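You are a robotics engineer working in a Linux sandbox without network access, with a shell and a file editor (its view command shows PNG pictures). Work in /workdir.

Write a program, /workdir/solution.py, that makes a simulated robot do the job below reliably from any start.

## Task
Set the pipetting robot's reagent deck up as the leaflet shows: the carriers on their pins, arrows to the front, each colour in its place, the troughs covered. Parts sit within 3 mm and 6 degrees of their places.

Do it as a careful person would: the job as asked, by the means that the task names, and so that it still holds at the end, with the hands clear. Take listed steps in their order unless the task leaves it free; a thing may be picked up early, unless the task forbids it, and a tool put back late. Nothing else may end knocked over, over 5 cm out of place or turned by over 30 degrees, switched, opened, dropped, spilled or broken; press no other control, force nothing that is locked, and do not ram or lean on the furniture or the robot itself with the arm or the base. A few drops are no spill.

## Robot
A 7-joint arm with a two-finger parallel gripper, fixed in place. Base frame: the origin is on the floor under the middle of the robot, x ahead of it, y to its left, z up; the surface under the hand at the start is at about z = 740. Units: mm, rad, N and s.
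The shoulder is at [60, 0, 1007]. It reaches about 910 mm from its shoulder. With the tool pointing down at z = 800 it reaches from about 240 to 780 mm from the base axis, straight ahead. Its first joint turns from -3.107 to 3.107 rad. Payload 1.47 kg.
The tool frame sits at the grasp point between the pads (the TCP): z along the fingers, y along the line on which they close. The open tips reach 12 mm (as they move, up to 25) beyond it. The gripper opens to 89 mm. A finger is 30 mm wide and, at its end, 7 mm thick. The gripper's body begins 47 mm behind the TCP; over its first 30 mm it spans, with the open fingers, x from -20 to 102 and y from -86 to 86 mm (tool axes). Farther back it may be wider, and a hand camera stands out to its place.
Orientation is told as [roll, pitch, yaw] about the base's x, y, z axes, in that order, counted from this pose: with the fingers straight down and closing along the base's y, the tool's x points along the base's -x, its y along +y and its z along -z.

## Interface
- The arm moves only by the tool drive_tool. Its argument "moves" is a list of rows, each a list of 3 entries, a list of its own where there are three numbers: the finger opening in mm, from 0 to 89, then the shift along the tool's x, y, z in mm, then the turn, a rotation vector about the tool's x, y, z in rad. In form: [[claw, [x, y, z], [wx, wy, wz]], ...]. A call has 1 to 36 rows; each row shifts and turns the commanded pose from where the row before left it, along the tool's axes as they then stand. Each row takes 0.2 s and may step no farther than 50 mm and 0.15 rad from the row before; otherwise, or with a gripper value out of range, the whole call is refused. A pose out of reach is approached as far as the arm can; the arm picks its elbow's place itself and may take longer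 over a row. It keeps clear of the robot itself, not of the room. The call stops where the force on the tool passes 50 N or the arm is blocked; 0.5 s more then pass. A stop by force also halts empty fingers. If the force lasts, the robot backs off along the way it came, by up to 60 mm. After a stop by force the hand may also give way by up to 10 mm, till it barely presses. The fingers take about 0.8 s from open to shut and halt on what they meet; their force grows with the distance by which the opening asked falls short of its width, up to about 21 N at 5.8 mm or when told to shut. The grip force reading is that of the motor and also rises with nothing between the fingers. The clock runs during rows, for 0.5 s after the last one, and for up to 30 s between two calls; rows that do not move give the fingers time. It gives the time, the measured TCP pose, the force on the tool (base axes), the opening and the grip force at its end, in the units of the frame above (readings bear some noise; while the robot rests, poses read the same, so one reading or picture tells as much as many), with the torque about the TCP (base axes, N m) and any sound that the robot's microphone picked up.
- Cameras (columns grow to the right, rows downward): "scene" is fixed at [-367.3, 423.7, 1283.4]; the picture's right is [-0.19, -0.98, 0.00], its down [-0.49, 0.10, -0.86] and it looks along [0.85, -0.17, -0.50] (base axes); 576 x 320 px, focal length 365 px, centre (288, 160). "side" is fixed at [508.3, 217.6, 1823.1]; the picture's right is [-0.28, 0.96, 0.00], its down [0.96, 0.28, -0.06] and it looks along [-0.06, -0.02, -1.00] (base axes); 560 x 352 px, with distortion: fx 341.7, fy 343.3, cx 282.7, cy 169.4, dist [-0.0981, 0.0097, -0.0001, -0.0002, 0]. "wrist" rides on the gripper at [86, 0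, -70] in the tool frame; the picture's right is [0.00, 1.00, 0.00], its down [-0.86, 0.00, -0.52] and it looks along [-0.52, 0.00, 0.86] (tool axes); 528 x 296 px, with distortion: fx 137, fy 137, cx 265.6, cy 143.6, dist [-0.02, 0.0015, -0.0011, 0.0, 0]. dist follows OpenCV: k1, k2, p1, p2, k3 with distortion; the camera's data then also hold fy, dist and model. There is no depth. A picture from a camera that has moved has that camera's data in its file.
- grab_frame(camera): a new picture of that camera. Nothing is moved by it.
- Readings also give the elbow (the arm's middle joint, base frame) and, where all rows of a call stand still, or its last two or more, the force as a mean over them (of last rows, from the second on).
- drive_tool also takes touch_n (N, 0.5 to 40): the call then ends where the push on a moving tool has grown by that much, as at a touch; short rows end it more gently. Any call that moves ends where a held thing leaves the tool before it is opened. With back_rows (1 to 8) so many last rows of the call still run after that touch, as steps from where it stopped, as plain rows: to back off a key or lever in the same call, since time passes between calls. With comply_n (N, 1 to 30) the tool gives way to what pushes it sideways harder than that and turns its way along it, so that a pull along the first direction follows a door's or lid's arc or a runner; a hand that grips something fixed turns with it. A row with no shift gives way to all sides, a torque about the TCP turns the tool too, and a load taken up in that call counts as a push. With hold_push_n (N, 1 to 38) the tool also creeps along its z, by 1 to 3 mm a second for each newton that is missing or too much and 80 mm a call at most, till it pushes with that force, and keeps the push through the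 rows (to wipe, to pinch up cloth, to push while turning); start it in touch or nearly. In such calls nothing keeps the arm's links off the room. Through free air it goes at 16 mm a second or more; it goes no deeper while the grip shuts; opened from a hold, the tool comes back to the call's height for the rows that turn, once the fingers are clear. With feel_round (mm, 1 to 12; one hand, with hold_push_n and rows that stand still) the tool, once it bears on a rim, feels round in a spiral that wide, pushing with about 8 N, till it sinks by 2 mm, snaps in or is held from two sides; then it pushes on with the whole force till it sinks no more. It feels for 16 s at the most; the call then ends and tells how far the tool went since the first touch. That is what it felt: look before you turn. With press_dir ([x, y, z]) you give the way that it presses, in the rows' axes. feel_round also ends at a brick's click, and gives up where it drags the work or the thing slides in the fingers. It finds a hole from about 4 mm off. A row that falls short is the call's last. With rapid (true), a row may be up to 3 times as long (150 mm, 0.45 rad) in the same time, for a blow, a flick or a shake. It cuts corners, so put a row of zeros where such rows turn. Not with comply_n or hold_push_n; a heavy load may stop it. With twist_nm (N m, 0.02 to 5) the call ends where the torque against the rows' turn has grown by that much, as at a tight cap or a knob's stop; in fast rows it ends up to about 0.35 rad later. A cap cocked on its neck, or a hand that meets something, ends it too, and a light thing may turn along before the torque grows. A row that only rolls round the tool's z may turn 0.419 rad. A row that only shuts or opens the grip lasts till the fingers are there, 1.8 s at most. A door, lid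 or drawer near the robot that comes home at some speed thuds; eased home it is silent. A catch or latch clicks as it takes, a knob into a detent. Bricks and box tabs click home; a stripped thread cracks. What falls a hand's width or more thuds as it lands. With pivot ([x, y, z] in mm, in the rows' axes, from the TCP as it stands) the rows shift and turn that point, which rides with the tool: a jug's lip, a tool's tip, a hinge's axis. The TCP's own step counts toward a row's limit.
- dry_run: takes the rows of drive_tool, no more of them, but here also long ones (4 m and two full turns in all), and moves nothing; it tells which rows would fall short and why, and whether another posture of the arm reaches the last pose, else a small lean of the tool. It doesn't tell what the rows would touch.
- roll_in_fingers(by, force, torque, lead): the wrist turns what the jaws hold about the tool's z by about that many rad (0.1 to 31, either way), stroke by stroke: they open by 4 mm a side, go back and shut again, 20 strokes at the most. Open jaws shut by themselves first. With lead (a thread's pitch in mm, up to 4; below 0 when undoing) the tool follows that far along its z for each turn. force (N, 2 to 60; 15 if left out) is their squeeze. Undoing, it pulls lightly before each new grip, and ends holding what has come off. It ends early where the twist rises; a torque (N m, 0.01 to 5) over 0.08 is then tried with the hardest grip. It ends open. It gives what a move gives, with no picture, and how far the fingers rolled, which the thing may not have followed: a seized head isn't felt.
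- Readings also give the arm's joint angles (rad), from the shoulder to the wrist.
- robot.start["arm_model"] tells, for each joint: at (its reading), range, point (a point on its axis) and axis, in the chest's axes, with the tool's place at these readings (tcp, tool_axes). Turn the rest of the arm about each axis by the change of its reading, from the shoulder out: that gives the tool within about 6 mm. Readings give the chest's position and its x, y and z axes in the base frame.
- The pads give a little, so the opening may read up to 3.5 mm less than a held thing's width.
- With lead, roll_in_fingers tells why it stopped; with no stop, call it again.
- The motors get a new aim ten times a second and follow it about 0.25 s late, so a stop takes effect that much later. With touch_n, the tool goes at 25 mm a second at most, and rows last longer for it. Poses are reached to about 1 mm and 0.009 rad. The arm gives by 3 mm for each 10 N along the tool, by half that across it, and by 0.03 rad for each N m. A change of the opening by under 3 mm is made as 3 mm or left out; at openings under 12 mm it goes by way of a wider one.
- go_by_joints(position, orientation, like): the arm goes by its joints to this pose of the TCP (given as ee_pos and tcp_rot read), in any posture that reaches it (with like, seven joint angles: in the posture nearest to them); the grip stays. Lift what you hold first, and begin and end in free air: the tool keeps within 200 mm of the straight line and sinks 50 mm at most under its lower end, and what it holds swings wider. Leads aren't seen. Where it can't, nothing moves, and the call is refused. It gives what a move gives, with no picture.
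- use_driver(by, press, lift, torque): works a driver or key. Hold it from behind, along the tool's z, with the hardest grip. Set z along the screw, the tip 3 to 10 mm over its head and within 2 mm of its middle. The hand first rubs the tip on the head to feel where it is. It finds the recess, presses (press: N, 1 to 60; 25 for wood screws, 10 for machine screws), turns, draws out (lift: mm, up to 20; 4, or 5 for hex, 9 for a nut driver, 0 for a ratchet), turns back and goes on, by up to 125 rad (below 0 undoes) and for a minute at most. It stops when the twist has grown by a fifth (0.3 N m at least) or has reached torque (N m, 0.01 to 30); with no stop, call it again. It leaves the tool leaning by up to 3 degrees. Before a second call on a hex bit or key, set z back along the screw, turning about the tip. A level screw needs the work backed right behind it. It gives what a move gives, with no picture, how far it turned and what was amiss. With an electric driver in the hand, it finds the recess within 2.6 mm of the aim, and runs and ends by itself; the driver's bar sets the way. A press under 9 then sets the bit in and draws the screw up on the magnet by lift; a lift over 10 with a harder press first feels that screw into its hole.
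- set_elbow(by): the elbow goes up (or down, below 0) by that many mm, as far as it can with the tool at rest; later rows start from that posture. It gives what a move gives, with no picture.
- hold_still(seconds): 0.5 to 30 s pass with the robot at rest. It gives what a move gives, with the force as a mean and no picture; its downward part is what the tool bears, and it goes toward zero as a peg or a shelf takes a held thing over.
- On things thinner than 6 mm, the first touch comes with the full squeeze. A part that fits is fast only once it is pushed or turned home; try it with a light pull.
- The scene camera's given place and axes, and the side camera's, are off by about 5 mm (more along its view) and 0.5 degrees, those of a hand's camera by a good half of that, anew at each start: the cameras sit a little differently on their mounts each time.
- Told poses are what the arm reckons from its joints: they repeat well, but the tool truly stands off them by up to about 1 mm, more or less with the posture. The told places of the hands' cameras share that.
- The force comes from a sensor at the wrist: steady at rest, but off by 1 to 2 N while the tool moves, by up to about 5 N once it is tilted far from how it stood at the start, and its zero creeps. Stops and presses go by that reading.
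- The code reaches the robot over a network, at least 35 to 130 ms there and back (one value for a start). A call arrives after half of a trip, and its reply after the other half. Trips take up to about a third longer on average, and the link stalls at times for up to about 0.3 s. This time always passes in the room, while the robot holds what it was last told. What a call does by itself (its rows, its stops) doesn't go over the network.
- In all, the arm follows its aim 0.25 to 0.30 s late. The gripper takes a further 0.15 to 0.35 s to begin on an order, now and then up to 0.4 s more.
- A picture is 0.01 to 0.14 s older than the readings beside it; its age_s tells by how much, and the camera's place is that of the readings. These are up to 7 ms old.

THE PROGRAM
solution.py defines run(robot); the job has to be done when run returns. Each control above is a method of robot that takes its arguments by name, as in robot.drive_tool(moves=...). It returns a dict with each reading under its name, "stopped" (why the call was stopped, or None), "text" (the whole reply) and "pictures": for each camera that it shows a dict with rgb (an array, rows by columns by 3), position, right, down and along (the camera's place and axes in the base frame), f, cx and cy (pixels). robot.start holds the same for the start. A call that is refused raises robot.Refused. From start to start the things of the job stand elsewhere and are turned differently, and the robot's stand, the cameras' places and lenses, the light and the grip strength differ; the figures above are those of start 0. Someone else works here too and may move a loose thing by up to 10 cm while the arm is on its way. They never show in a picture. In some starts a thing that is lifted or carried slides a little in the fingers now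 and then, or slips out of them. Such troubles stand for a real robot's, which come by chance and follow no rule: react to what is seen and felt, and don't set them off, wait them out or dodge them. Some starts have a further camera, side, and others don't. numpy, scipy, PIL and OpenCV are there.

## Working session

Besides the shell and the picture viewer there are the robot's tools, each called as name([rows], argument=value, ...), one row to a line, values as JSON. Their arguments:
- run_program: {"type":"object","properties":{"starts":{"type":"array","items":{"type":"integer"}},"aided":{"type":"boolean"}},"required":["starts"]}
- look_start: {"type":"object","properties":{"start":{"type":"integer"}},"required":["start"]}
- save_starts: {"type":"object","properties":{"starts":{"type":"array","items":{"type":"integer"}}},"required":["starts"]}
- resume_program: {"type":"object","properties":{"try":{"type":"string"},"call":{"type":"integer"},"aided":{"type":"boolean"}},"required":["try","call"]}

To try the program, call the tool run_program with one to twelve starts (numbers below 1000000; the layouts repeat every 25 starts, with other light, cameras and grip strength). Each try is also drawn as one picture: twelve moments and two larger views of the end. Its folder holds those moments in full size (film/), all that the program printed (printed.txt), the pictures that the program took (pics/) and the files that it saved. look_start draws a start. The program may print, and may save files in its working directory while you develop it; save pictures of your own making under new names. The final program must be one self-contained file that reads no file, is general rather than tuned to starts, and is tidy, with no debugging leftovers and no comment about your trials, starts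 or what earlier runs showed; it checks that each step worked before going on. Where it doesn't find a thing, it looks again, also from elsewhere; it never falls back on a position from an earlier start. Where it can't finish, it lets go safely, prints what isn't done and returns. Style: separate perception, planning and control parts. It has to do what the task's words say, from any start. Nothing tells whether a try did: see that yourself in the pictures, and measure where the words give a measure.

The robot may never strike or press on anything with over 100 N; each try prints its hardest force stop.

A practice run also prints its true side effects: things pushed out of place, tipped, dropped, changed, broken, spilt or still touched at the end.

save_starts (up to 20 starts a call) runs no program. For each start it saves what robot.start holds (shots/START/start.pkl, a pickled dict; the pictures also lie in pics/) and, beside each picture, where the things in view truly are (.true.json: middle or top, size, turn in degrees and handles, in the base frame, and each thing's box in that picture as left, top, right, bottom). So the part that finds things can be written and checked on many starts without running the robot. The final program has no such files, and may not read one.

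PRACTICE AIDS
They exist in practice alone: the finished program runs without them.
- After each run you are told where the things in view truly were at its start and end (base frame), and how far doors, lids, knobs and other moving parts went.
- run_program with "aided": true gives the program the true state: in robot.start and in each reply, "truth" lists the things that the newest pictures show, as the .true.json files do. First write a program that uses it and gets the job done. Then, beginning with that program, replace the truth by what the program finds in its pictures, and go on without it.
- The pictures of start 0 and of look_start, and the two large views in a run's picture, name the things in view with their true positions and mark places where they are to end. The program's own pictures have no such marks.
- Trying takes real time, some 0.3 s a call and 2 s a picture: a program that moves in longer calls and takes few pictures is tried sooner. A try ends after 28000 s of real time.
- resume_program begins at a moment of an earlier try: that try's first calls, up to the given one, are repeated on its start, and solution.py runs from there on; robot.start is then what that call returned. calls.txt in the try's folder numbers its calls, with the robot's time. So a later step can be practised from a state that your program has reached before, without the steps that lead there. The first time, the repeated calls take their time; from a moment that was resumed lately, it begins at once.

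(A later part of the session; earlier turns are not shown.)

```bash
cd /workdir && diff -r src_029 src | head -300
```

```text
diff -r src_029/c_kit.py src/c_kit.py
50c50,51
<     but is too fine to search by.  The slants are the angles at which a thing without flat sides rests.
---
>     but is too fine to search by.  The mouth is the rim of a vessel's open top.  The slants are
>     the angles at which a thing without flat sides rests.
55c56
<         self.edges, self.details, self.slants = np.zeros((0, 4, 3)), None, ()
---
>         self.edges, self.details, self.mouth, self.slants = np.zeros((0, 4, 3)), None, None, ()
97a99,103
>     def hollow(self, inner, rim, z):
>         """Open the top face: the mouth's outline, and the line that runs round on the middle of its rim."""
>         self.mouth = at_height(walk(rim, 3)[0], z)
>         return self.mark(inner, z)
> 
155c161
<     return Shape(5).prism(outline(28, 58), 0, 40, colour).mark(outline(22, 52), 40)
---
>     return Shape(5).prism(outline(28, 58), 0, 40, colour).hollow(outline(22, 52), outline(25, 55), 40)
186c192
<     return Shape(5).prism(outline(38), 0, 54, "grey").mark(outline(33.2), 54)
---
>     return Shape(5).prism(outline(38), 0, 54, "grey").hollow(outline(33.2), outline(35.6), 54)
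189,190c195,196
< def deck_shape(with_board):
<     """The deck plate with its pins and the storage rack beside it; y runs toward the back."""
---
> def deck_shape(with_rack=False, with_board=False):
>     """The deck plate with its pins, the storage rack beside it and the board under both; y runs toward the back."""
195,197c201,204
<     shape.prism(outline(170, 34, 4, at=(249, -110)), BOARD, 24, "white", rims=(1,))
<     for x in (181.5, 226.5, 271.5, 316.5):
<         shape.mark(outline(17, at=(x, -110)), 24)
---
>     if with_rack:
>         shape.prism(outline(170, 34, 4, at=(249, -110)), BOARD, 24, "white", rims=(1,))
>         for x in (181.5, 226.5, 271.5, 316.5):
>             shape.mark(outline(17, at=(x, -110)), 24)
251,252c258,259
<         axes = {0: [X], 1: [X, Y, Z], 2: []}[self.symmetry]
<         return [pose(self.shape.middle, axis * np.pi) @ pose(-self.shape.middle) for axis in axes]
---
>         middle = self.shape.holds[0].frame[:3, 3]
>         return [pose(middle, axis * np.pi) @ pose(-middle) for axis in ((X, Y, Z) if self.symmetry == 1 else [X])]
diff -r src_029/e_perception.py src/e_perception.py
18a19,21
> CRISP = 0.53                    # a closeness of edges that chance hardly reaches
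> SHADE = 0.35                    # by how much the logarithm of the brightness drops within a mouth, at least
> FULL = 127                      # what stands for 1 in a map of bytes
76c79
<         The maps of the edges and of the last two colours are kept.
---
>         The values come as bytes, with FULL for 1.  The maps of the edges and of the last two colours are kept.
85c88
<             maps[blur] = spread.astype(np.float16)
---
>             maps[blur] = np.rint(FULL * spread).astype(np.int8)
112c115
<     def colours_at(self, points):
---
>     def colours_at(self, points, solids=()):
114c117
<         return self.sample(self.pixels(carry(self.inward, points))[0][None])[0, self.sees(points)]
---
>         return self.sample(self.pixels(carry(self.inward, points))[0][None])[0, self.sees(points, solids)]
207c210
<             value = view.evidence(colour, blur)[line, column].astype(float)
---
>             value = view.evidence(colour, blur)[line, column] / FULL
241c244
<         edge = view.evidence(None, 1).astype(np.float32)
---
>         edge = view.evidence(None, 1) / np.float32(FULL)
244c247
<         weight = (is_ridge & view.is_open) * view.evidence(colour, 2)
---
>         weight = (is_ridge & view.is_open) * view.evidence(colour, 2) / FULL
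354a358,374
> def hollowness(shape, T, views, solids):
>     """How surely the pictures show a mouth where a pose has it: above zero for shade within a lighter rim,
>     below zero for a plain face, and zero if that face is out of sight.
>     """
>     total = 0.0
>     for view in views:
>         sight = view.eye - carry(T, shape.mouth.mean(0))
>         slant = unit(sight) @ T[:3, 2]
>         rim = view.colours_at(carry(T, shape.mouth), solids)
>         within = view.colours_at(carry(T, np.vstack([shape.mouth * [k, k, 1] for k in (0.2, 0.45, 0.7)])), solids)
>         if slant > 0.22 and min(len(rim), len(within) / 3) > 0.6 * len(shape.mouth):
>             shade = np.log(np.median(rim.sum(1)) / np.percentile(within.sum(1), 20))
>             note('shade', slant, norm(sight), shade)
>             total += np.clip(shade - SHADE, -SHADE, SHADE) * (slant / norm(sight)) ** 2
>     return total
> 
> 
381,382c401,402
<         self.board, self.plate, self.sheet = deck_shape(True), deck_shape(False), leaflet_shape()
<         self.deck = self.leaflet = self.white = self.floor = self.wide_floors = None
---
>         self.board, self.plate, self.sheet = deck_shape(True, True), deck_shape(), leaflet_shape()
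>         self.deck = self.plate_pose = self.leaflet = self.white = self.floor = self.wide_floors = None
412c432
<         self.deck, self.wide_floors = deck, {}
---
>         self.deck, self.plate_pose, self.wide_floors = deck, deck, {}
417c437,447
<         return (self.deck if part.bearer is None else part.bearer.pose) @ pose(part.seat)
---
>         return (self.plate_pose if part.bearer is None else part.bearer.pose) @ pose(part.seat)
> 
>     def track_plate(self, views):
>         """The deck plate lies loose on the board; if it has been shoved, so has all that sits on it."""
>         seen = fit(self.plate, self.plate_pose, views, [2, 2, 0, 0, 0, 0.015], self.loose_solids())
>         shove = norm(carry(seen, self.plate.corners) - carry(self.plate_pose, self.plate.corners)).max()
>         note('shove', shove)
>         if shove > 1.5:
>             self.plate_pose = seen
>             for part in self.parts:
>                 part.pose = self.goal(part) if part.is_seated else part.pose
454c484,485
<         deck, self.mount = fit(self.plate, self.deck, views, [10, 10, 1, 0.005, 0.005, 0.03],
---
>         target = deck_shape(with_rack=True)
>         deck, self.mount = fit(target, self.deck, views, [10, 10, 1, 0.005, 0.005, 0.03],
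462c493
<         return shows(self.plate, self.deck, views, [])
---
>         return shows(target, self.deck, views, [])
471a503
>             """Parts mostly lie level, mostly where they were, and not sunk into the ground."""
473c505,509
<             return colour * (edge + 0.05) * np.sqrt(shown) * (0.8 if level(part, T)[1] > 0.01 else 1)
---
>             corners = carry(T, part.shape.corners)
>             is_sunk = corners[:, 2].min() < ground(corners).min() - 4
>             has_stayed = part.pose is not None and norm(carry(T, part.shape.middle) - part.middle) < 25
>             odds = (0.8 if level(part, T)[1] > 0.01 else 1) * (1.25 if has_stayed else 1) * (0.6 if is_sunk else 1)
>             return colour * (edge + 0.05) * np.sqrt(shown) * odds
485c521
<         if best is not None and part.flips:
---
>         if best is not None:
490a527,528
>         if best is not None and part.shape.mouth is not None:
>             best = max(best, best @ part.flips[0], key=lambda T: hollowness(part.shape, T, views, solids))
503c541,544
<         """Whether a part lies where it was last seen, for all that the pictures show of that spot."""
---
>         """Whether a part lies where it was last seen, for all that the pictures show of that spot.
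> 
>         In the hand's shade it may have lost its colour; crisp edges then bear it out alone.
>         """
513c554,556
<         if shows(part.shape, seen, views, solids, 1.15):
---
>         has_edges = judge(part.shape, seen, views, solids)[1] > ENOUGH[1]
>         is_crisp = has_edges and closeness(part.shape, seen, views, solids) > CRISP
>         if shows(part.shape, seen, views, solids, 1.15) or is_crisp:
551c594
<         shape, T = (self.plate, self.deck) if part.bearer is None else (part.bearer.shape, part.bearer.pose)
---
>         shape, T = (self.plate, self.plate_pose) if part.bearer is None else (part.bearer.shape, part.bearer.pose)
diff -r src_029/f_planning.py src/f_planning.py
35,37c35,48
<         table = bench.deck[2, 3]
<         bare = Relief(bench.deck)
<         self.things = bare.plus(bench.loose_solids(without))
---
>         table = np.float32(bench.deck[2, 3])
>         self.things, self.strange = Relief(bench.deck).plus(bench.loose_solids(without)), self._strange(bench)
>         self.layers = np.empty((*Relief.CELLS, len(MARGINS)), np.float32)
>         for layer, margin in zip(np.moveaxis(self.layers, -1, 0), MARGINS):
>             things = self.things.widened(margin).heights
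>             things[things > table] += 0.7 * margin
>             layer[:] = np.maximum(things, bench.floor_within(margin).heights + 1.5)
>             if margin > 1:
>                 layer[:] = np.maximum(layer, self.strange.heights)
> 
>     @staticmethod
>     def _strange(bench):
>         """How high the things may be that are not known."""
>         table = np.float32(bench.deck[2, 3])
40c51,52
<         strange = table + np.select([away > 130, away > 72], [150, 105], np.maximum(0, 1.4 * (away - 25)))
---
>         heights = np.maximum(0, 1.4 * (away - 25))
>         heights[away > 72], heights[away > 130] = 105, 150
42,48c54,55
<             strange[:, 150 - Relief.CORNER[1]:] = table + 280
<         self.strange, self.layers = Relief(bench.deck, strange.astype(np.float32)), []
<         for margin in MARGINS:
<             things = self.things.widened(margin).heights
<             layer = np.maximum(bench.floor_within(margin).heights + 1.5, things + 0.7 * margin * (things > table))
<             self.layers.append(np.maximum(layer, self.strange.heights) if margin > 1 else layer)
<         self.layers = np.dstack(self.layers)
---
>             heights[:, 150 - Relief.CORNER[1]:] = 280
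>         return Relief(bench.deck, table + heights)
347,348c354,355
<         """Whether the arm reaches a tool pose, with room to open the fingers there."""
<         points = gripping_points(width, opening_for(width))
---
>         """Whether the arm reaches a tool pose, with room to open the fingers there; the tips may touch down."""
>         points, tool = gripping_points(width, opening_for(width)), shifted(tool, 2.5 * Z)
diff -r src_029/h_job.py src/h_job.py
126a127,129
>                 if abs(part.pose[2, 2]) < 0.3:
>                     views = self.end_views(part, reach, views)
>                     bench.find(part, views, part.middle)
130a134,139
>     def end_views(self, part, reach, taken):
>         """Add pictures of a lying part's top and foot, which tell the one from the other."""
>         turn = np.arctan2(part.pose[1, 2], part.pose[0, 2]) - self.planner.bearing(part.middle)
>         wishes = [(wrap(turn), -0.5), (wrap(turn + np.pi), -0.5)]
>         return self.views_of(carry(part.pose, part.shape.corners), reach, wishes, taken)
> 
310a320,322
>                 inspect(scout)
>                 if not part.can_be_seated:
>                     return
312a325,326
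>             if distance(part.pose, bench.goal(part)) < 15:
>                 bench.track_plate(views)
```

```bash
cd /workdir && cat src/d_body.py src/f_planning.py
```

```text
# ================================================================ the robot's body

FULL_OPENING = 89.0
FINGERS_DOWN = np.diag([-1.0, 1.0, -1.0])


def tip_reach(opening):
    """How far the fingertips stand out beyond the TCP; they swing on 55 mm links."""
    return np.sqrt(55.0 ** 2 - (opening / 2 - 9) ** 2) - 30


def finger_solids(opening):
    face, tip = opening / 2, tip_reach(opening)
    links = [(15.5, 0, 7.5, tip - 7, tip), (15.5, 0, 14.3, tip - 38, tip - 7),
             (15.5, 2, 23, tip - 52, tip - 38), (11, 0, 42, -95, tip - 50)]
    return [Solid.between((-x, x), (side * (face + y0), side * (face + y1)), (z0, z1))
            for side in (-1, 1) for x, y0, y1, z0, z1 in links]


HAND_SOLIDS = [Solid.between((-22, 22), (-53, 53), (-77, -45)),
               Solid.between((-60, 38), (-53, 53), (-150, -77)),
               Solid.between((-46, 46), (-46, 46), (-380, -150), True)]
CAMERA_SOLIDS = [Solid.between((72, 120), (-16, 16), (-106, -58)),
                 Solid.between((38, 80), (-8, 8), (-132, -80))]


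def tool_pose(place, heading, lean=0.0):
    """Fingers down with the camera toward the heading, then leant about the closing line.

    A lean above zero brings the fingertips toward the camera's side.
    """
    return pose(place, (spin(Z * (heading + np.pi)) @ pose(turn=FINGERS_DOWN) @ spin(Y * lean))[:3, :3])


class Kinematics:
    """The arm in its plain posture: elbow up, in the plane of shoulder and wrist."""

    FREE, SPARE = [0, 1, 3, 4, 5, 6], np.array([0.1] * 6 + [0.2])

    def __init__(self, start):
        model = start["arm_model"]
        chest = pose(start["chest position"], np.transpose(start["chest axes"]))
        self.at, self.limits = np.array(model["at"]), np.array(model["range"])
        self.points = carry(chest, model["point"])
        self.axes = unit(np.array(model["axis"]) @ chest[:3, :3].T)
        self.tool = chest @ pose(model["tcp"], np.transpose(model["tool_axes"]))
        self.shoulder = self.points[0]

    def forward(self, joints):
        """Tool poses, and the joints' points and axes, for rows of joint angles."""
        T = np.tile(np.eye(4), (len(joints), 1, 1))
        points, axes = [], []
        for point, axis, angle in zip(self.points, self.axes, (joints - self.at).T):
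            points.append(T[:, :3, :3] @ point + T[:, :3, 3])
            axes.append(T[:, :3, :3] @ axis)
            link = np.tile(np.eye(4), (len(joints), 1, 1))
            link[:, :3, :3] = Rotation.from_rotvec(angle[:, None] * axis).as_matrix()
            link[:, :3, 3] = point - link[:, :3, :3] @ point
            T = T @ link
        return T @ self.tool, np.stack(points, 1), np.stack(axes, 1)

    def solve(self, goals):
        """Joint angles for tool poses, and whether each is reached with room to spare."""
        goals = np.asarray(goals)
        wrist = goals[:, :3, 3] - 250 * goals[:, :3, 2] - self.shoulder
        bearing = np.arctan2(wrist[:, 1], wrist[:, 0])
        closing = np.arctan2(-goals[:, 0, 1], goals[:, 1, 1])
        joints = np.tile([0, 0.1, 0, 2.0, 0, 1.1, 0], (len(goals), 1))
        joints[:, 0], joints[:, 6] = bearing, wrap(bearing - closing - np.pi)
        for _ in range(25):
            T, points, axes = self.forward(joints)
            turn = Rotation.from_matrix(goals[:, :3, :3] @ T[:, :3, :3].transpose(0, 2, 1))
            miss = np.hstack([(goals - T)[:, :3, 3] / 300, turn.as_rotvec()])
            if abs(miss).max() < 1e-3:
                break
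            slope = np.dstack([np.cross(axes, T[:, None, :3, 3] - points) / 300, axes])[:, self.FREE]
            step = np.linalg.solve(slope @ slope.transpose(0, 2, 1) + 2e-3 * np.eye(6),
                                   slope @ miss[..., None])[..., 0]
            joints[:, self.FREE] += step / np.maximum(1, abs(step).max(1, keepdims=True) / 0.5)
        joints[:, 6] = wrap(joints[:, 6])
        inside = (joints > self.limits[:, 0] + self.SPARE) & (joints < self.limits[:, 1] - self.SPARE)
        bent = joints[:, 3] > 0.65
        return joints, (abs(miss).max(1) < 5e-3) & inside.all(1) & bent



# ======================================================================== planning

MARGINS = (1, 3, 6, 12, 24)                                # steps of clearance round the hand
TIGHTNESS = np.array([np.inf, 1.6, 0.5, 0.15, 0.03, 0])    # the cost of keeping so many of them
PLAY = 10.0                # how much wider than a part the fingers open
APPROACH = 60.0            # the straight way in to a grip, and out of it
TRAVEL = 85.0              # the least height above the bench for travelling
MOST_LEAN = 1.1
TWISTS = (0, -0.25, 0.25, -0.5, 0.5, -0.65, 0.65)          # by how much the shutting fingers may swing a part


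@cache
def hand_points(opening):
    """Points that cover the hand and its camera, in the tool's frame."""
    fingers = [solid.surface(6 if solid.radius < 30 else 12) for solid in finger_solids(opening)]
    body = [Solid(s.frame, s.half + 4, s.is_round).surface(14 if s.radius < 100 else 28)
            for s in HAND_SOLIDS + CAMERA_SOLIDS]
    return np.vstack(fingers + body)


def gripping_points(width, opening):
    """The hand's surface with the fingers open, and the fingertips as they stand when shut."""
    shut = hand_points(width)
    return np.vstack([hand_points(opening), shut[shut[:, 2] > tip_reach(width) - 1]])


class Room:
    """The free space over the bench.  Away from the board and the parts, things that are
    no business of this job may stand; the hand is kept above the height of those.
    """

    def __init__(self, bench, without=None):
        table = np.float32(bench.deck[2, 3])
        self.things, self.strange = Relief(bench.deck).plus(bench.loose_solids(without)), self._strange(bench)
        self.layers = np.empty((*Relief.CELLS, len(MARGINS)), np.float32)
        for layer, margin in zip(np.moveaxis(self.layers, -1, 0), MARGINS):
            things = self.things.widened(margin).heights
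            things[things > table] += 0.7 * margin
            layer[:] = np.maximum(things, bench.floor_within(margin).heights + 1.5)
            if margin > 1:
                layer[:] = np.maximum(layer, self.strange.heights)

    @staticmethod
    def _strange(bench):
        """How high the things may be that are not known."""
        table = np.float32(bench.deck[2, 3])
        known = bench.floor.plus([s for part in bench.parts if part.pose is not None for s in part.solids])
        away = cv2.distanceTransform((known.heights < table + 1).astype(np.uint8), cv2.DIST_L2, 5)
        heights = np.maximum(0, 1.4 * (away - 25))
        heights[away > 72], heights[away > 130] = 105, 150
        if bench.leaflet is None:
            heights[:, 150 - Relief.CORNER[1]:] = 280
        return Relief(bench.deck, table + heights)

    def clearance(self, tools, points):
        """How many of the margins the points keep, for each of a stack of tool poses."""
        def count(batch):
            spots = carry(batch, points)
            cells = self.things.cells(spots)
            return (spots[..., 2:] > self.layers[cells[..., 0], cells[..., 1]]).all(1).sum(1)

        return in_batches(count, tools, 100000 // len(points))

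    def risk(self, tools, points):
        """The cost of each tool pose for coming close to things or into unknown space; inf where it collides."""
        def intrusion(batch):
            spots = carry(batch, points)
            return (self.strange(spots) - spots[..., 2]).max(1, initial=0)

        clearance = self.clearance(tools, points)
        costs = TIGHTNESS[clearance]
        costs[clearance == 1] += in_batches(intrusion, tools[clearance == 1], 100000 // len(points)) / 6
        return costs


@dataclass
class Grips:
    """Ways to hold a part: tool poses in the part's frame, the widths held and how poor each is."""
    tools: np.ndarray
    widths: np.ndarray
    costs: np.ndarray

    def only(self, chosen):
        return Grips(self.tools[chosen], self.widths[chosen], self.costs[chosen])


def grips_on(hold, side):
    """Grips that close on a solid along the x axis of a side: all round it, at several depths."""
    half = abs(hold.half @ side[:3, :3])
    across = [0] if hold.is_round else between(-half[1], half[1], 1.5)
    face = np.array(list(itertools.product([0], across, between(-half[2], half[2], 1.5))))
    for pitch in np.arange(24) * np.pi / 12 if half[0] < 32 else ():
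        frame = spin(X * pitch) @ tool_pose((0, 0, 0), np.pi / 2)
        x, _, z = carry(inverse(frame), face).T
        for shift in (0, -6, 6, -13, 13, -30, 30, -50, 50, -70, 70):
            under = z[abs(x - shift) < 13]
            if not len(under) or abs(shift) > x.max() + 1:
                continue
            for depth in (4, 6, 8.5, 11, 14, 17, 21, 26, 32):
                tip = under.min() + depth
                area = ((under < tip) & (under > tip - 35)).sum() * (20 if hold.is_round else 2.25)
                if area > min(70, 28 * half.min()) and tip < under.max() + 14:
                    tool = hold.frame @ side @ frame @ pose((shift, 0, tip - tip_reach(2 * half[0])))
                    yield tool, 2 * half[0], 120 / area + 0.004 * abs(shift) + (depth < 5)


@cache
def all_grips(part):
    sides = [spin(Z * turn) for turn in np.arange(4 // (part.symmetry or 4)) * np.pi / 2]
    sides += ON_SIDE[::part.symmetry] if part.symmetry else []
    found = [grip for hold in part.shape.holds for side in sides for grip in grips_on(hold, side)]
    return Grips(*map(np.array, zip(*found)))


def fits_hand(part, tool, width):
    """Whether the part, so held, touches nothing but the pads."""
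    points = carry(inverse(tool), part.shape.hull)
    knuckles = Solid.between((-15, 15), (-45, 45), (-60, tip_reach(width) - 46))
    return (min(solid.gap(points).min() for solid in finger_solids(width + 3) + [knuckles]) > 1.2
            and min(solid.gap(points).min() for solid in HAND_SOLIDS + CAMERA_SOLIDS) > 5)


def lean_of(tools):
    """The angle by which the fingers point away from straight down."""
    return np.arccos(np.clip(-tools[..., 2, 2], -1, 1))


def opening_for(width, twist=0.0):
    return min(FULL_OPENING, (width + 34 * abs(np.sin(twist))) / np.cos(twist) + PLAY)


@dataclass
class Transfer:
    """One move of a part: how it is gripped and where it is put."""
    cost: float
    grip: np.ndarray            # the tool in the part's frame, once the fingers are shut
    width: float
    target: np.ndarray          # the part's pose when it is put down
    is_seat: bool               # whether that is its place, or only a spot to grip it anew
    pick: np.ndarray = None     # the tool's pose for the grip
    twist: float = 0.0          # by how much that is turned from the line of the part


class Planner:
    """Chooses viewpoints, routes, grips and spots to put things down."""

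    def __init__(self, kinematics, bench, camera):
        self.kinematics, self.bench, self.camera = kinematics, bench, camera
        self.failures = []          # tool poses at which a grip did not work

    def bearing(self, point):
        return np.arctan2(*(point - self.kinematics.shoulder)[1::-1])

    def order(self):
        """The parts in the leaflet's order; the carriers, which share a step, nearest first."""
        carriers = [part for part in self.bench.parts if part.bearer is None and part.pose is not None]
        carriers.sort(key=lambda part: norm(part.middle - self.kinematics.shoulder))
        return carriers + [part for part in self.bench.parts if part not in carriers]

    def strain(self, tools):
        """The cost of the arm's posture at each tool pose; inf out of reach."""
        joints, reached = self.kinematics.solve(tools)
        elbow, wrist, roll = joints[:, 3], joints[:, 5], abs(joints[:, 6])
        cost = np.maximum(0, 1 - elbow) + 3 * np.maximum(0, elbow - 2.65) + 4 * np.maximum(0, 0.3 - wrist)
        return np.where(reached, cost + 0.01 * roll ** 2 + 0.5 * (roll > 2.65), np.inf)

    def viewpoint(self, room, points, reach, turn, lean, taken=()):
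        """A free pose from which the camera sees the points: about this far off, turned from the
        arm's bearing and leant as wished, and from another side than the views already taken.
        """
        target = points.mean(0)
        wishes = np.array(list(itertools.product((1, 1.25, 1.6), np.arange(-8, 8) * np.pi / 8,
                                                 lean + np.array([0, -0.25, 0.25, -0.5, 0.5]))))
        tools = np.array([tool_pose(target, self.bearing(target) + turn + more, leant) for _, more, leant in wishes])
        sights = tools[:, :3, :3] @ self.camera[:3, :3] @ unit(np.array([0, -0.33, 1]))
        eyes = target - reach * wishes[:, :1] * sights
        tools[:, :3, 3] = eyes - tools[:, :3, :3] @ self.camera[:3, 3]
        tools[:, 2, 3] = np.maximum(tools[:, 2, 3], self.bench.deck[2, 3] + TRAVEL + 15)
        lines = points + np.linspace(0.05, 0.9, 18)[:, None, None, None] * (eyes[:, None] - points)
        cost = 2 * (room.things(lines) > lines[..., 2]).any(0).mean(1)
        cost += 1.5 * (wishes[:, 0] - 1) + 0.3 * abs(wishes[:, 1]) + 0.8 * abs(wishes[:, 2] - lean)
        for view in taken:
            cost += 2.5 * np.maximum(0, 0.6 - norm(sights - unit(target - view.eye)))
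        cost += self.strain(tools) + np.where(room.clearance(tools, hand_points(FULL_OPENING)) < 5, np.inf, 0)
        return tools[cost.argmin()] if np.isfinite(cost.min()) else None

    def _ways_up(self, tool, points, height):
        """Lists of stops that take the tool up to a height over the bench: straight up as far as
        the arm reaches, and from there also on toward the bench's front or toward the robot.
        """
        deck = self.bench.deck
        lift = max(0, deck[2, 3] + height - carry(tool, points)[:, 2].min())
        steps = [shifted(tool, Z * lift * share) for share in np.linspace(1, 0, 6)]
        top = steps[self.kinematics.solve(steps)[1].argmax()]
        forward = -deck[:3, 1] * max(0, (inverse(deck) @ tool)[1, 3] + 20)
        inward = 100 * unit((self.kinematics.shoulder - tool[:3, 3]) * [1, 1, 0])
        return [top], [top, shifted(steps[0], forward)], [top, shifted(steps[0], inward)]

    def _arcs(self, stops):
        """A path through the stops along arcs of the joints; None if one is out of reach."""
        joints, reached = self.kinematics.solve(stops)
        path = [stops[0]]
        for (a, b), (first, last) in zip(itertools.pairwise(joints), itertools.pairwise(stops)):
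            shares = between(0, 1, 1 / max(1, distance(first, last) / 38, abs(b - a).max() / 0.125))
            arc = self.kinematics.forward(a + shares[:, None] * (b - a))[0]
            arc[:, 2, 3] = first[2, 3] + shares * (last[2, 3] - first[2, 3])
            path += [*arc, last]
        return path if reached[1:].all() else None

    def route(self, room, start, goal, points):
        """The shortest of the clearest paths for the tool: up, across and straight down; or None."""
        options = []
        for height in TRAVEL + np.array([0, 25, 55, 95, 150, 220]):
            ways = itertools.product(self._ways_up(start, points, height), self._ways_up(goal, points, height))
            options += [(height + 60 * len(up + down), up + down[::-1]) for up, down in ways]
        best, most = None, 1
        for _, stops in sorted(options, key=lambda option: option[0]):
            path = self._arcs(stops)
            clearance = 0 if path is None else room.clearance(np.array(path), points).min()
            if clearance > most:
                best, most = path + [goal], clearance
            if most == len(MARGINS):
                break
        return best

    def _effort(self, room, tools, points):
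        """The cost of bringing the hand's points straight in to each tool pose, and away again."""
        cost = np.max([room.risk(tools @ pose((0, 0, -back)), points) for back in (0, APPROACH / 2, APPROACH)], 0)
        free = np.isfinite(cost)
        if free.any():
            hover = tools[free] @ pose((0, 0, -APPROACH))
            cost[free] += np.max([self.strain(way) for way in (tools[free], hover, shifted(hover, 60 * Z))], 0)
        return cost + 0.7 * lean_of(tools) ** 2

    def _handling(self, room, part, T, grips, twist=0.0):
        """For each grip the cost of using it on the part at pose T, and the best tool pose for that.

        With a twist the hand comes in turned about the vertical, and the fingers swing the part in line.
        """
        tools = T @ part.twins @ grips.tools[:, None]
        tools[..., :3, :3] = spin(Z * twist)[:3, :3] @ tools[..., :3, :3]
        costs = np.full(tools.shape[:2], np.inf)
        for width in np.unique(grips.widths):
            tips = np.array(list(itertools.product((-15, 15), (-width / 2 - 5, width / 2 + 5), [tip_reach(width)])))
            wanted = (grips.widths == width) & np.isfinite(grips.costs)
            family, twin = np.nonzero(wanted[:, None] & (lean_of(tools) < MOST_LEAN))
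            keep = room.clearance(tools[family, twin], tips) > 0
            keep &= np.isin(family, [i for i in set(family[keep]) if fits_hand(part, grips.tools[i], width)])
            family, twin = family[keep], twin[keep]
            if len(family):
                chosen = tools[family, twin]
                cost = self._effort(room, chosen, gripping_points(width, opening_for(width, twist)))
                if twist:
                    swung = shifted(chosen @ np.linalg.inv(grips.tools[family]), 6 * Z)
                    cost[room.clearance(swung, part.shape.corners) == 0] = np.inf
                lever = norm((carry(chosen, (0, 0, 12)) - carry(T, part.shape.middle))[:, :2])
                costs[family, twin] = cost + (lever / 70) ** 2
        for failure in self.failures:
            costs += 1.5 / (1 + (((tools - failure) / [0.4, 0.4, 0.4, 10]) ** 2).sum((-1, -2)))
        return costs.min(1), tools[np.arange(len(tools)), costs.argmin(1)]

    def _putting(self, room, part, T, grips, is_seat):
        """The best of the grips to put a part down at pose T, as a transfer that lacks its pick."""
        costs, tools = self._handling(room, part, T, grips)
        costs = grips.costs + (2 if is_seat else 1) * costs
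        best = costs.argmin()
        grip = grips.tools[best]
        return Transfer(costs[best], grip, grips.widths[best], tools[best] @ inverse(grip), is_seat)

    def _parkings(self, room, part, stance):
        """For each of several headings, the best free and level spot for the part in a stance."""
        deck, floor = self.bench.deck, self.bench.floor
        is_free = (room.things.heights < deck[2, 3] + 1) & (floor.heights > deck[2, 3] + 1)
        is_free &= floor.widened(1).heights == floor.widened(-1).heights
        space = Relief(deck, cv2.distanceTransform(is_free.astype(np.uint8), cv2.DIST_L2, 5))
        spots = carry(deck, at_height(np.mgrid[-390:400:15, -120:100:15].reshape(2, -1).T, 0))
        spots = spots[floor(spots) < deck[2, 3] + BOARD + 1]
        comfort = abs(norm((spots - self.kinematics.shoulder)[:, :2]) - 470)
        for heading in np.arange(12 if tilt(stance) else 12 // (part.symmetry or 12)) * np.pi / 6:
            turn = (deck @ spin(Z * heading) @ stance)[:3, :3]
            places = poses(spots - turn @ part.shape.middle, np.tile(turn, (len(spots), 1, 1)))
            free = space(carry(places, part.shape.corners)).min(1)
            best = np.argmax(np.minimum(free, 55) - 0.1 * comfort - 100 * (free < 10))
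            if free[best] >= 10:
                yield settle(part.shape, places[[best]], floor)[0]

    def _parking(self, room, part, grips):
        """The best way to a free spot, judged together with the best next move from there."""
        every = all_grips(part)
        seating = every.costs + 2 * self._handling(room, part, self.bench.goal(part), every)[0]
        righting = every.costs + 4 + 2 * lean_of(every.tools) ** 2
        onward = Grips(every.tools, every.widths, np.minimum(seating, righting)).only(lean_of(every.tools) < 1.6)
        plans = []
        for stance in part.stances[:-1]:
            for spot in self._parkings(room, part, stance):
                plan = self._putting(room, part, spot, grips, False)
                if np.isfinite(plan.cost):
                    plan.cost += 1.5 + min(20, (onward.costs + self._handling(room, part, spot, onward)[0]).min())
                    plans.append(plan)
            if any(plan.cost < grips.costs.min() + 6 for plan in plans):
                break
        return plans

    def _destination(self, room, part, grips, may_seat):
        """Where to go with a part, and by which of the grips; None if there is no way."""
        plans = [self._putting(room, part, self.bench.goal(part), grips, True)] if may_seat else []
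        if not plans or plans[0].cost > grips.costs.min() + 2.5:
            plans += self._parking(room, part, grips)
        note('destination', part, [round(float(plan.cost), 2) for plan in plans])
        return min((plan for plan in plans if np.isfinite(plan.cost)), key=lambda plan: plan.cost, default=None)

    def _transfer(self, room, part, grips, twists, may_seat):
        """The best move by one of these grips, twisted only if a straight grip is poor; or None."""
        ways = []
        for twist in twists:
            costs, picks = self._handling(room, part, part.pose, grips, twist)
            ways.append((grips.costs + costs + 3 * abs(twist), picks, twist))
            if ways[0][0].min() < 3:
                break
        costs, picks, twist = min(ways, key=lambda way: way[0].min())
        if not np.isfinite(costs.min()):
            return None
        plan = self._destination(room, part, Grips(grips.tools, grips.widths, costs), may_seat)
        if plan is not None:
            plan.pick, plan.twist = picks[(grips.tools == plan.grip).all((1, 2)).argmax()], twist
            note('transfer', part, plan, twist, costs.min())
        return plan

    def transfer(self, room, part, may_seat=True):
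        """Plan the next move of a part, trying the plain grips first; None if there is no way."""
        every = all_grips(part)
        if may_seat and tilt(part.pose) < 0.1:
            plain = every.only(lean_of(every.tools) < 0.1)
            costs, _ = self._handling(room, part, self.bench.goal(part), plain)
            plan = self._transfer(room, part, plain.only(costs < 0.3), [0], True) if costs.min() < 0.3 else None
            if plan is not None and plan.cost < 0.8:
                return plan
        return self._transfer(room, part, every, TWISTS if part.symmetry else [0], may_seat)

    def put_down(self, room, part, plan, may_seat):
        """Plan anew where a held part goes, after it has shifted in the fingers; None if nowhere."""
        return self._destination(room, part, Grips(plan.grip[None], np.array([plan.width]), np.zeros(1)), may_seat)

    def in_the_way(self, part, T, margin):
        """The other loose parts within a margin of a part at pose T or above it, nearest first."""
        path = [solid.moved(shifted(T, up * Z)) for solid in part.shape.solids for up in (0, 20, 40, 60)]
        gaps = {other: min(solid.gap(carry(other.pose, other.shape.hull)).min() for solid in path)
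                for other in self.bench.parts if other is not part and other.pose is not None and not other.is_seated}
        return sorted((other for other, gap in gaps.items() if gap < margin), key=gaps.get)

    def can_hold(self, room, tool, width):
        """Whether the arm reaches a tool pose, with room to open the fingers there; the tips may touch down."""
        points, tool = gripping_points(width, opening_for(width)), shifted(tool, 2.5 * Z)
        return room.clearance(tool[None], points)[0] > 0 and np.isfinite(self.strain(tool[None])[0])
```

```bash
cd /workdir && cat src/g_control.py src/h_job.py
```

```text
# ========================================================================= control

class Arm:
    """Moves the tool along straight lines and keeps track of the commanded pose."""

    def __init__(self, robot):
        self.robot, self.reading = robot, robot.start
        self.claw, self.aim = FULL_OPENING, self.pose

    @property
    def pose(self):
        turn = Rotation.from_euler("xyz", self.reading["tcp_rot"]).as_matrix()
        return pose(self.reading["ee_pos"], turn @ FINGERS_DOWN)

    @property
    def opening(self):
        return self.reading["gripper_width"]

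    @property
    def joints(self):
        return np.array(self.reading["joint angles"])

    def follow(self, path, step=48.0, **guard):
        """Go through the poses of a path; tell whether the last one was reached."""
        stops = [self.aim]
        for goal in path:
            start = stops[-1]
            count = int(max(distance(start, goal) / step, norm(turn_between(start, goal)) / 0.145)) + 1
            stops += [blend(start, goal, (i + 1) / count) for i in range(count)]
        stops.append(stops[-1])
        return all(self._drive(stops[first:first + 37], guard) for first in range(0, len(stops) - 1, 36))

    def _drive(self, stops, guard):
        """Make one call; the longer its way, the more the reading counts as the new commanded pose."""
        steps = [inverse(a) @ b for a, b in itertools.pairwise(stops)]
        rows = [[self.claw, s[:3, 3].tolist(), turn_between(np.eye(4), s).tolist()] for s in steps]
        self.reading = self.robot.drive_tool(moves=rows, **guard)
        now, goal = self.pose, stops[-1]
        arrived = (self.reading["stopped"] is None and distance(now, goal) < 4
                   and norm(turn_between(now, goal)) < 0.03)
        trust = min(1.0, 0.25 + distance(stops[0], goal) / 300) if arrived else 1.0
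        self.aim = blend(goal, now, trust)
        return arrived

    def set_opening(self, opening):
        self.claw = float(np.clip(opening, 0, FULL_OPENING))
        self.reading = self.robot.drive_tool(moves=[[self.claw, [0, 0, 0], [0, 0, 0]]] * 3)

    def take_posture(self, goal, joints):
        """Go to a pose by the joints, in the posture nearest to the given one."""
        angles = Rotation.from_matrix(goal[:3, :3] @ FINGERS_DOWN).as_euler("xyz")
        try:
            self.reading = self.robot.go_by_joints(
                position=goal[:3, 3].tolist(), orientation=angles.tolist(), like=joints.tolist())
        except self.robot.Refused:
            return False
        self.aim = self.pose
        return True

    def feel_in(self, spiral, push):
        """Press a held part straight down and feel round till it sinks into its place."""
        self.reading = self.robot.drive_tool(moves=[[self.claw, [0, 0, 0], [0, 0, 0]]] * 4, hold_push_n=push,
                                             feel_round=spiral, press_dir=(-self.pose[2, :3]).tolist())
        self.aim = self.pose

    def picture(self):
        return self.robot.grab_frame(camera="wrist")["pictures"]["wrist"]


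# ========================================================================= the job

OVERLOOK = 1060.0          # a height for the tool above everything on the bench
ABOVE = 45.0               # how far over its place a held part is measured
TRIES = 12                 # the most moves spent on a part in one round

# Tool poses over the deck (x, y, height, heading, lean) that show the plate from several sides.
CALIBRATION = [(0, 0, 160, 0, 0), (0, -10, 110, 0, 0.3), (0, 0, 120, -1.5, 0), (0, 0, 120, 1.5, 0),
               (0, 0, 140, 2.5, -0.25)]
# The spots round the deck that a survey looks at.
SURVEY = [(-200, 20), (-380, 90), (-370, -40), (-100, -130), (130, -130), (220, 40), (370, -110), (390, 60), (320, 200)]
# Parts of these colours are the hardest to tell, so a survey finds the others first.
DULL = ("black", "white", "grey", "brown")


class Setback(Exception):
    """A step did not work out, and the part has to be looked for anew."""


class Scout:
    """Takes the hand camera round the bench and keeps the bench's model up to date."""

    def __init__(self, arm, bench, planner):
        self.arm, self.bench, self.planner = arm, bench, planner

    def look(self):
        return self.bench.view(self.arm.picture(), self.arm.pose, self.arm.opening)

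    def go(self, room, goal, opening):
        """Take the empty hand to a pose, and open it as asked on the way; close to things it feels its way."""
        arm = self.arm
        points = np.vstack([hand_points(arm.claw), hand_points(opening)])
        path = self.planner.route(room, arm.aim, goal, points)
        clearance = room.clearance(goal[None], hand_points(opening))[0]
        if path is None or clearance == 0:
            return False
        if opening != arm.claw:
            arm.follow(path[:1])
            arm.set_opening(opening)
        if clearance < 3:
            return arm.follow(path[:-1]) and arm.follow([goal], step=4.5, touch_n=5)
        return arm.follow(path)

    def look_from(self, room, tool):
        """A list with the view from a free pose, empty if the hand does not get there.

        Straight moves let the elbow creep sideways, so it is put back here where there is room.
        """
        arrived = self.go(room, tool, FULL_OPENING)
        if abs(self.arm.joints[2]) > 0.45:
            self.arm.take_posture(self.arm.aim, self.planner.kinematics.solve([self.arm.aim])[0][0])
        return [self.look()] if arrived else []

    def views_of(self, points, reach, wishes, taken=()):
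        """Add pictures of the points to those taken, one for each wished turn and lean."""
        room, views = Room(self.bench), list(taken)
        for turn, lean in wishes:
            tool = self.planner.viewpoint(room, points, reach, turn, lean, views)
            views += self.look_from(room, tool) if tool is not None else []
        return views

    def overview(self, heading, radius, lean):
        """A view from high over the bench, in a direction and at a distance from the shoulder."""
        arm, kinematics = self.arm, self.planner.kinematics
        arm.follow([shifted(arm.aim, Z * max(0, OVERLOOK - arm.aim[2, 3]))])
        place = kinematics.shoulder[:2] + radius * np.array([np.cos(heading), np.sin(heading)])
        tool = tool_pose((*place, OVERLOOK), heading, lean)
        arm.take_posture(tool, kinematics.solve([tool])[0][0])
        return self.look()

    def find_deck(self):
        """Find the deck from above, and once more from nearer; give the views that calibrate the camera."""
        bench, overviews = self.bench, []
        bearing = self.planner.bearing(self.arm.pose[:3, 3])
        for turn in (0, 0.6, -0.6, 1.2, -1.2):
            overviews.append(self.overview(bearing + turn, 400, 0.2))
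            if bench.find_deck(overviews):
                overviews.append(self.overview(self.planner.bearing(bench.deck[:3, 3]), 340, 0.45))
                views = self.deck_views() if bench.find_deck(overviews) else []
                if len(views) > 2 and bench.calibrate(views):
                    return views
        return None

    def find_leaflet(self, views):
        """Find the leaflet's stand, so that the hand can keep clear of it."""
        if not self.bench.find_leaflet(views):
            spot = carry(self.bench.deck, [(0, 140, 60)])
            self.bench.find_leaflet(self.views_of(spot, 300, [(0.5, 0.3), (-0.5, 0.3)], views))

    def deck_views(self):
        deck, room, views = self.bench.deck, Room(self.bench), []
        back = np.arctan2(deck[1, 1], deck[0, 1])
        side = 1 if wrap(self.planner.bearing(deck[:3, 3]) - back) > 0 else -1
        for *place, heading, lean in CALIBRATION:
            views += self.look_from(room, tool_pose(carry(deck, place), back + side * heading, lean))
        return views

    def survey(self, parts, views=(), rounds=3):
        """Look all over the bench for the parts, from other sides each round till all are found."""
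        bench, views = self.bench, list(views)
        missing = sorted(parts, key=lambda part: part.colour in DULL)
        for count in range(rounds):
            for i, spot in enumerate(SURVEY):
                turn = bench.rng.uniform(-1.5, 1.5) if count else 0.7 * (i % 3 - 1)
                views += self.views_of(carry(bench.deck, [(*spot, 20)]), 250 - 30 * count, [(turn, 0.1)])
            missing = [part for part in missing if not (bench.find(part, views) or bench.find(part, views, effort=4))]
            views = views[-len(SURVEY):]
            if not missing:
                return

    def locate(self, part):
        """Measure a part from two sides, searching farther if it is not where it was; give the views."""
        bench, reach = self.bench, 135 + 0.3 * part.shape.size.max()
        for _ in range(4):
            if part.pose is None:
                self.survey([part], rounds=2)
                if part.pose is None:
                    break
            spot = part.middle
            views = self.views_of(carry(part.pose, part.shape.corners), reach, [(0.9, -0.2), (-0.9, -0.2)])
            if not bench.find(part, views, spot):
                views = self.views_of(spot[None], 240, [(-1.5, 0), (0, 0.2), (1.5, 0)], views)
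                if not bench.find(part, views, spot, 2.5 * NUDGE, effort=4):
                    part.pose = None
            elif norm(part.middle - spot) < 60:
                if abs(part.pose[2, 2]) < 0.3:
                    views = self.end_views(part, reach, views)
                    bench.find(part, views, part.middle)
                self.check_neighbours(part, views)
                return views
        raise Setback("I cannot find it")

    def end_views(self, part, reach, taken):
        """Add pictures of a lying part's top and foot, which tell the one from the other."""
        turn = np.arctan2(part.pose[1, 2], part.pose[0, 2]) - self.planner.bearing(part.middle)
        wishes = [(wrap(turn), -0.5), (wrap(turn + np.pi), -0.5)]
        return self.views_of(carry(part.pose, part.shape.corners), reach, wishes, taken)

    def check_neighbours(self, part, views):
        """Check the loose parts that the pictures show round a part; tell whether they lie as before."""
        bench, unchanged = self.bench, True
        for other in bench.parts:
            if other is part or other.pose is None or other.is_seated or norm(other.middle - part.middle) > 220:
                continue
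            witnesses, before = [view for view in views if bench.is_in_sight(other, view)], other.middle
            if witnesses and not bench.is_there(other, witnesses):
                bench.find(other, views, before)
                note('neighbour', other, norm(other.middle - before))
                unchanged &= norm(other.middle - before) < 10
        return unchanged


class Handler:
    """Moves one part: grips it, carries it, lowers it under force watch and lets go."""

    def __init__(self, scout, part, may_seat):
        self.scout, self.arm, self.bench, self.planner = scout, scout.arm, scout.bench, scout.planner
        self.part, self.may_seat, self.room = part, may_seat, Room(scout.bench, part)
        self.plan = self.planner.transfer(self.room, part, may_seat)
        self.source, self.is_askew = part.pose, False

    def move(self, views):
        self.approach(views)
        try:
            self.grip()
            self.deliver()
        finally:
            self.arm.set_opening(max(opening_for(self.plan.width), self.arm.opening + 6))
            self.withdraw()

    def withdraw(self):
        self.arm.follow([self.arm.aim @ pose((0, 0, -APPROACH))], step=15)

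    def approach(self, views):
        """Stop short of the part, make sure that nothing has moved, close in and look once more."""
        arm, bench, part, plan = self.arm, self.bench, self.part, self.plan
        if not self.scout.go(Room(bench), plan.pick @ pose((0, 0, -APPROACH)), opening_for(plan.width, plan.twist)):
            self.planner.failures.append(plan.pick)
            raise Setback("the hand did not get there")
        view = self.scout.look()
        if not (bench.is_there(part, [view]) and self.scout.check_neighbours(part, [view])):
            raise Setback("things have moved")
        self.source = refine(part, part.pose, views + [view], bench.solids(part), bench.ground(part), (2, 1.5))
        part.pose, plan.pick = self.source, self.source @ inverse(part.pose) @ plan.pick
        arrived = arm.follow([plan.pick @ pose((0, 0, -0.8 * APPROACH)), plan.pick], step=4.5, touch_n=5)
        if not (arrived and bench.is_there(part, [self.scout.look()])):
            self.planner.failures.append(plan.pick)
            self.withdraw()
            raise Setback("it is not between the fingers" if arrived else "the fingers met something")

    def grip(self):
        """Shut the fingers.  A part that they fail to swing in line is held askew, and is only parked."""
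        arm, plan = self.arm, self.plan
        arm.set_opening(0)
        if plan.twist and plan.width + 1 < arm.opening < opening_for(plan.width, plan.twist) - 5:
            plan.grip, plan.width = inverse(self.source) @ arm.pose, arm.opening + 3
            self.is_askew, self.may_seat = True, False
            self.retarget()
            note('askew', self.part, arm.opening, self.plan)
        if not self.is_holding():
            self.planner.failures.append(plan.pick)
            raise Setback("the grip missed")

    @property
    def held(self):
        """Where the part is if it has not shifted in the fingers."""
        return self.arm.pose @ inverse(self.plan.grip)

    def is_holding(self):
        narrowest = 6 if self.is_askew else self.plan.width - 3.8
        return narrowest < self.arm.opening < self.plan.width + 2.5

    def follow(self, path, **options):
        """Move with the part in hand; tell whether the end of the path was reached."""
        arrived = self.arm.follow(path, **options)
        self.part.pose = self.held
        if not self.is_holding():
            self.part.pose = settle(self.part.shape, self.held[None], self.bench.floor)[0]
            raise Setback("it slipped out of the fingers")
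        return arrived

    def deliver(self):
        """Bring the held part to its target; failing that to a free spot, or back to its source."""
        misfits = 0
        for _ in range(8):
            self.follow([shifted(self.arm.aim, 20 * Z)], step=5, touch_n=15)
            if misfits >= 2:
                self.may_seat, misfits = False, 0
                self.retarget()
            if not self.carry_over():
                misfits += 1
            elif (tool := self.measure()) is None:
                misfits += 0.5
            elif self.lower(tool):
                return
            else:
                misfits += 1
        self.follow([shifted(self.arm.aim, -200 * Z)], step=4, touch_n=5)
        raise Setback("it does not go down into place")

    def carry_over(self):
        """Take the part to just above its target; tell whether it got there."""
        plan = self.plan
        above = shifted(plan.target @ plan.grip, ABOVE * Z)
        points = np.vstack([hand_points(plan.width), carry(inverse(plan.grip), self.part.shape.corners)])
        path = [above] if self.is_over(above) else self.planner.route(self.room, self.arm.aim, above, points)
        return path is not None and self.follow(path)

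    def is_over(self, tool):
        return norm((tool - self.arm.aim)[:2, 3]) < 15 and norm(turn_between(tool, self.arm.aim)) < 0.15

    def measure(self):
        """Look how the part sits in the fingers and where its place is; give the tool's pose
        for putting it there, or None if the hand has to go elsewhere first.
        """
        plan, part, view = self.plan, self.part, self.scout.look()
        held = self.bench.in_hand(part, self.held, view)
        held = self.held if held is None else held
        plan.grip, target = inverse(held) @ view.tool, plan.target
        if plan.is_seat:
            target = self.bench.seat_as_seen(part, view, held) @ inverse(self.bench.goal(part)) @ target
        tool = target @ plan.grip
        if not self.planner.can_hold(self.room, tool, plan.width):
            self.retarget()
            return None
        return tool if self.is_over(tool) else None

    def retarget(self):
        """Choose anew where the held part goes; back to its source if there is no other spot."""
        plan = self.planner.put_down(self.room, self.part, self.plan, self.may_seat)
        self.plan = plan or Transfer(0, self.plan.grip, self.plan.width, self.source, False)

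    def lower(self, tool):
        """Lower the part till it bears; tell whether it went far enough down to be let go.

        Where it does not bear at the expected height, it goes on down slowly.  Where it meets the chamfer
        of its place, it goes in at the next push.  On the rim the hand feels round.
        """
        def height():
            return self.arm.pose[2, 3] - tool[2, 3]

        depth = self.part.depth
        arrived = self.follow([shifted(tool, (ABOVE - 10) * Z), shifted(tool, -1.5 * Z)], step=3.2, touch_n=7)
        note('lowered', self.part, height(), self.arm.reading)
        if arrived and height() < -0.5:
            self.follow([shifted(self.arm.aim, -25 * Z)], step=1.5, touch_n=3)
            note('landed', self.part, height(), self.arm.reading)
        if not self.plan.is_seat:
            return height() < 20
        for force in (7, 10):
            if 2 < height() < depth + 6:
                self.follow([shifted(self.arm.aim, -(height() + 1.5) * Z)], step=3.2, touch_n=force)
                note('pushed', self.part, height(), self.arm.reading)
        if depth / 2 < height() < depth + 6:
            self.arm.feel_in(5, 10)
            note('felt', self.part, height(), self.arm.reading)
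            self.part.pose = self.held
        return height() < depth / 2


def clear_away(scout, parts):
    """Move the first of the parts that can be gripped to a free spot; tell whether there was one."""
    for part in parts:
        views = scout.locate(part)
        handler = Handler(scout, part, may_seat=False)
        if handler.plan is not None:
            handler.move(views)
            scout.locate(part)
            return True
    return False


def set_in(scout, part):
    """Bring a part to its place, by way of other spots if need be, and see that it sits there."""
    bench, planner = scout.bench, scout.planner
    for attempt in range(TRIES):
        try:
            if attempt % 5 == 4:
                inspect(scout)
                if not part.can_be_seated:
                    return
                scout.survey([other for other in bench.parts if not other.is_seated], rounds=1)
            views = scout.locate(part)
            if distance(part.pose, bench.goal(part)) < 15:
                bench.track_plate(views)
            part.is_seated = bench.is_home(part, part.pose)
            if part.is_seated:
                part.pose = bench.goal(part)
                return
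            if clear_away(scout, planner.in_the_way(part, bench.goal(part), 12)):
                continue
            handler = Handler(scout, part, may_seat=True)
            if handler.plan is not None:
                handler.move(views)
            elif not clear_away(scout, planner.in_the_way(part, part.pose, 70)):
                print(f"{part.name}: there is no way to grip it")
                return
        except Setback as setback:
            print(f"{part.name}: {setback}")
            if part.pose is None:
                return


def inspect(scout):
    """Look at the deck from three sides, and strike out the parts that do not show in their places."""
    bench = scout.bench
    views = scout.views_of(carry(bench.deck, [(0, 0, 50)]), 190, [(-1.3, 0.1), (0, 0.2), (1.3, 0.1)])
    for part in reversed(bench.parts):
        if part.is_seated and not any(other.is_seated and other.bearer is part for other in bench.parts):
            part.is_seated = bench.find(part, views, part.middle, 20) and bench.is_home(part, part.pose)
            if part.is_seated:
                part.pose = bench.goal(part)


def run(robot):
    arm, bench = Arm(robot), Bench()
    camera = inverse(arm.pose) @ View(robot.start["pictures"]["wrist"], arm.pose, arm.opening).told
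    scout = Scout(arm, bench, Planner(Kinematics(robot.start), bench, camera))
    note('begin', scout)
    views = scout.find_deck()
    if views is None:
        print("Not done: I cannot find the deck.")
        return
    scout.find_leaflet(views)
    scout.survey(bench.parts, views)
    for _ in range(3):
        for part in scout.planner.order():
            if not part.is_seated and part.can_be_seated:
                set_in(scout, part)
        inspect(scout)
        if all(part.is_seated for part in bench.parts):
            break
    arm.follow([shifted(arm.aim, 50 * Z)])
    missing = [part.name for part in bench.parts if not part.is_seated]
    print("Not in place: " + ", ".join(missing) if missing else "The deck is set up.")
```

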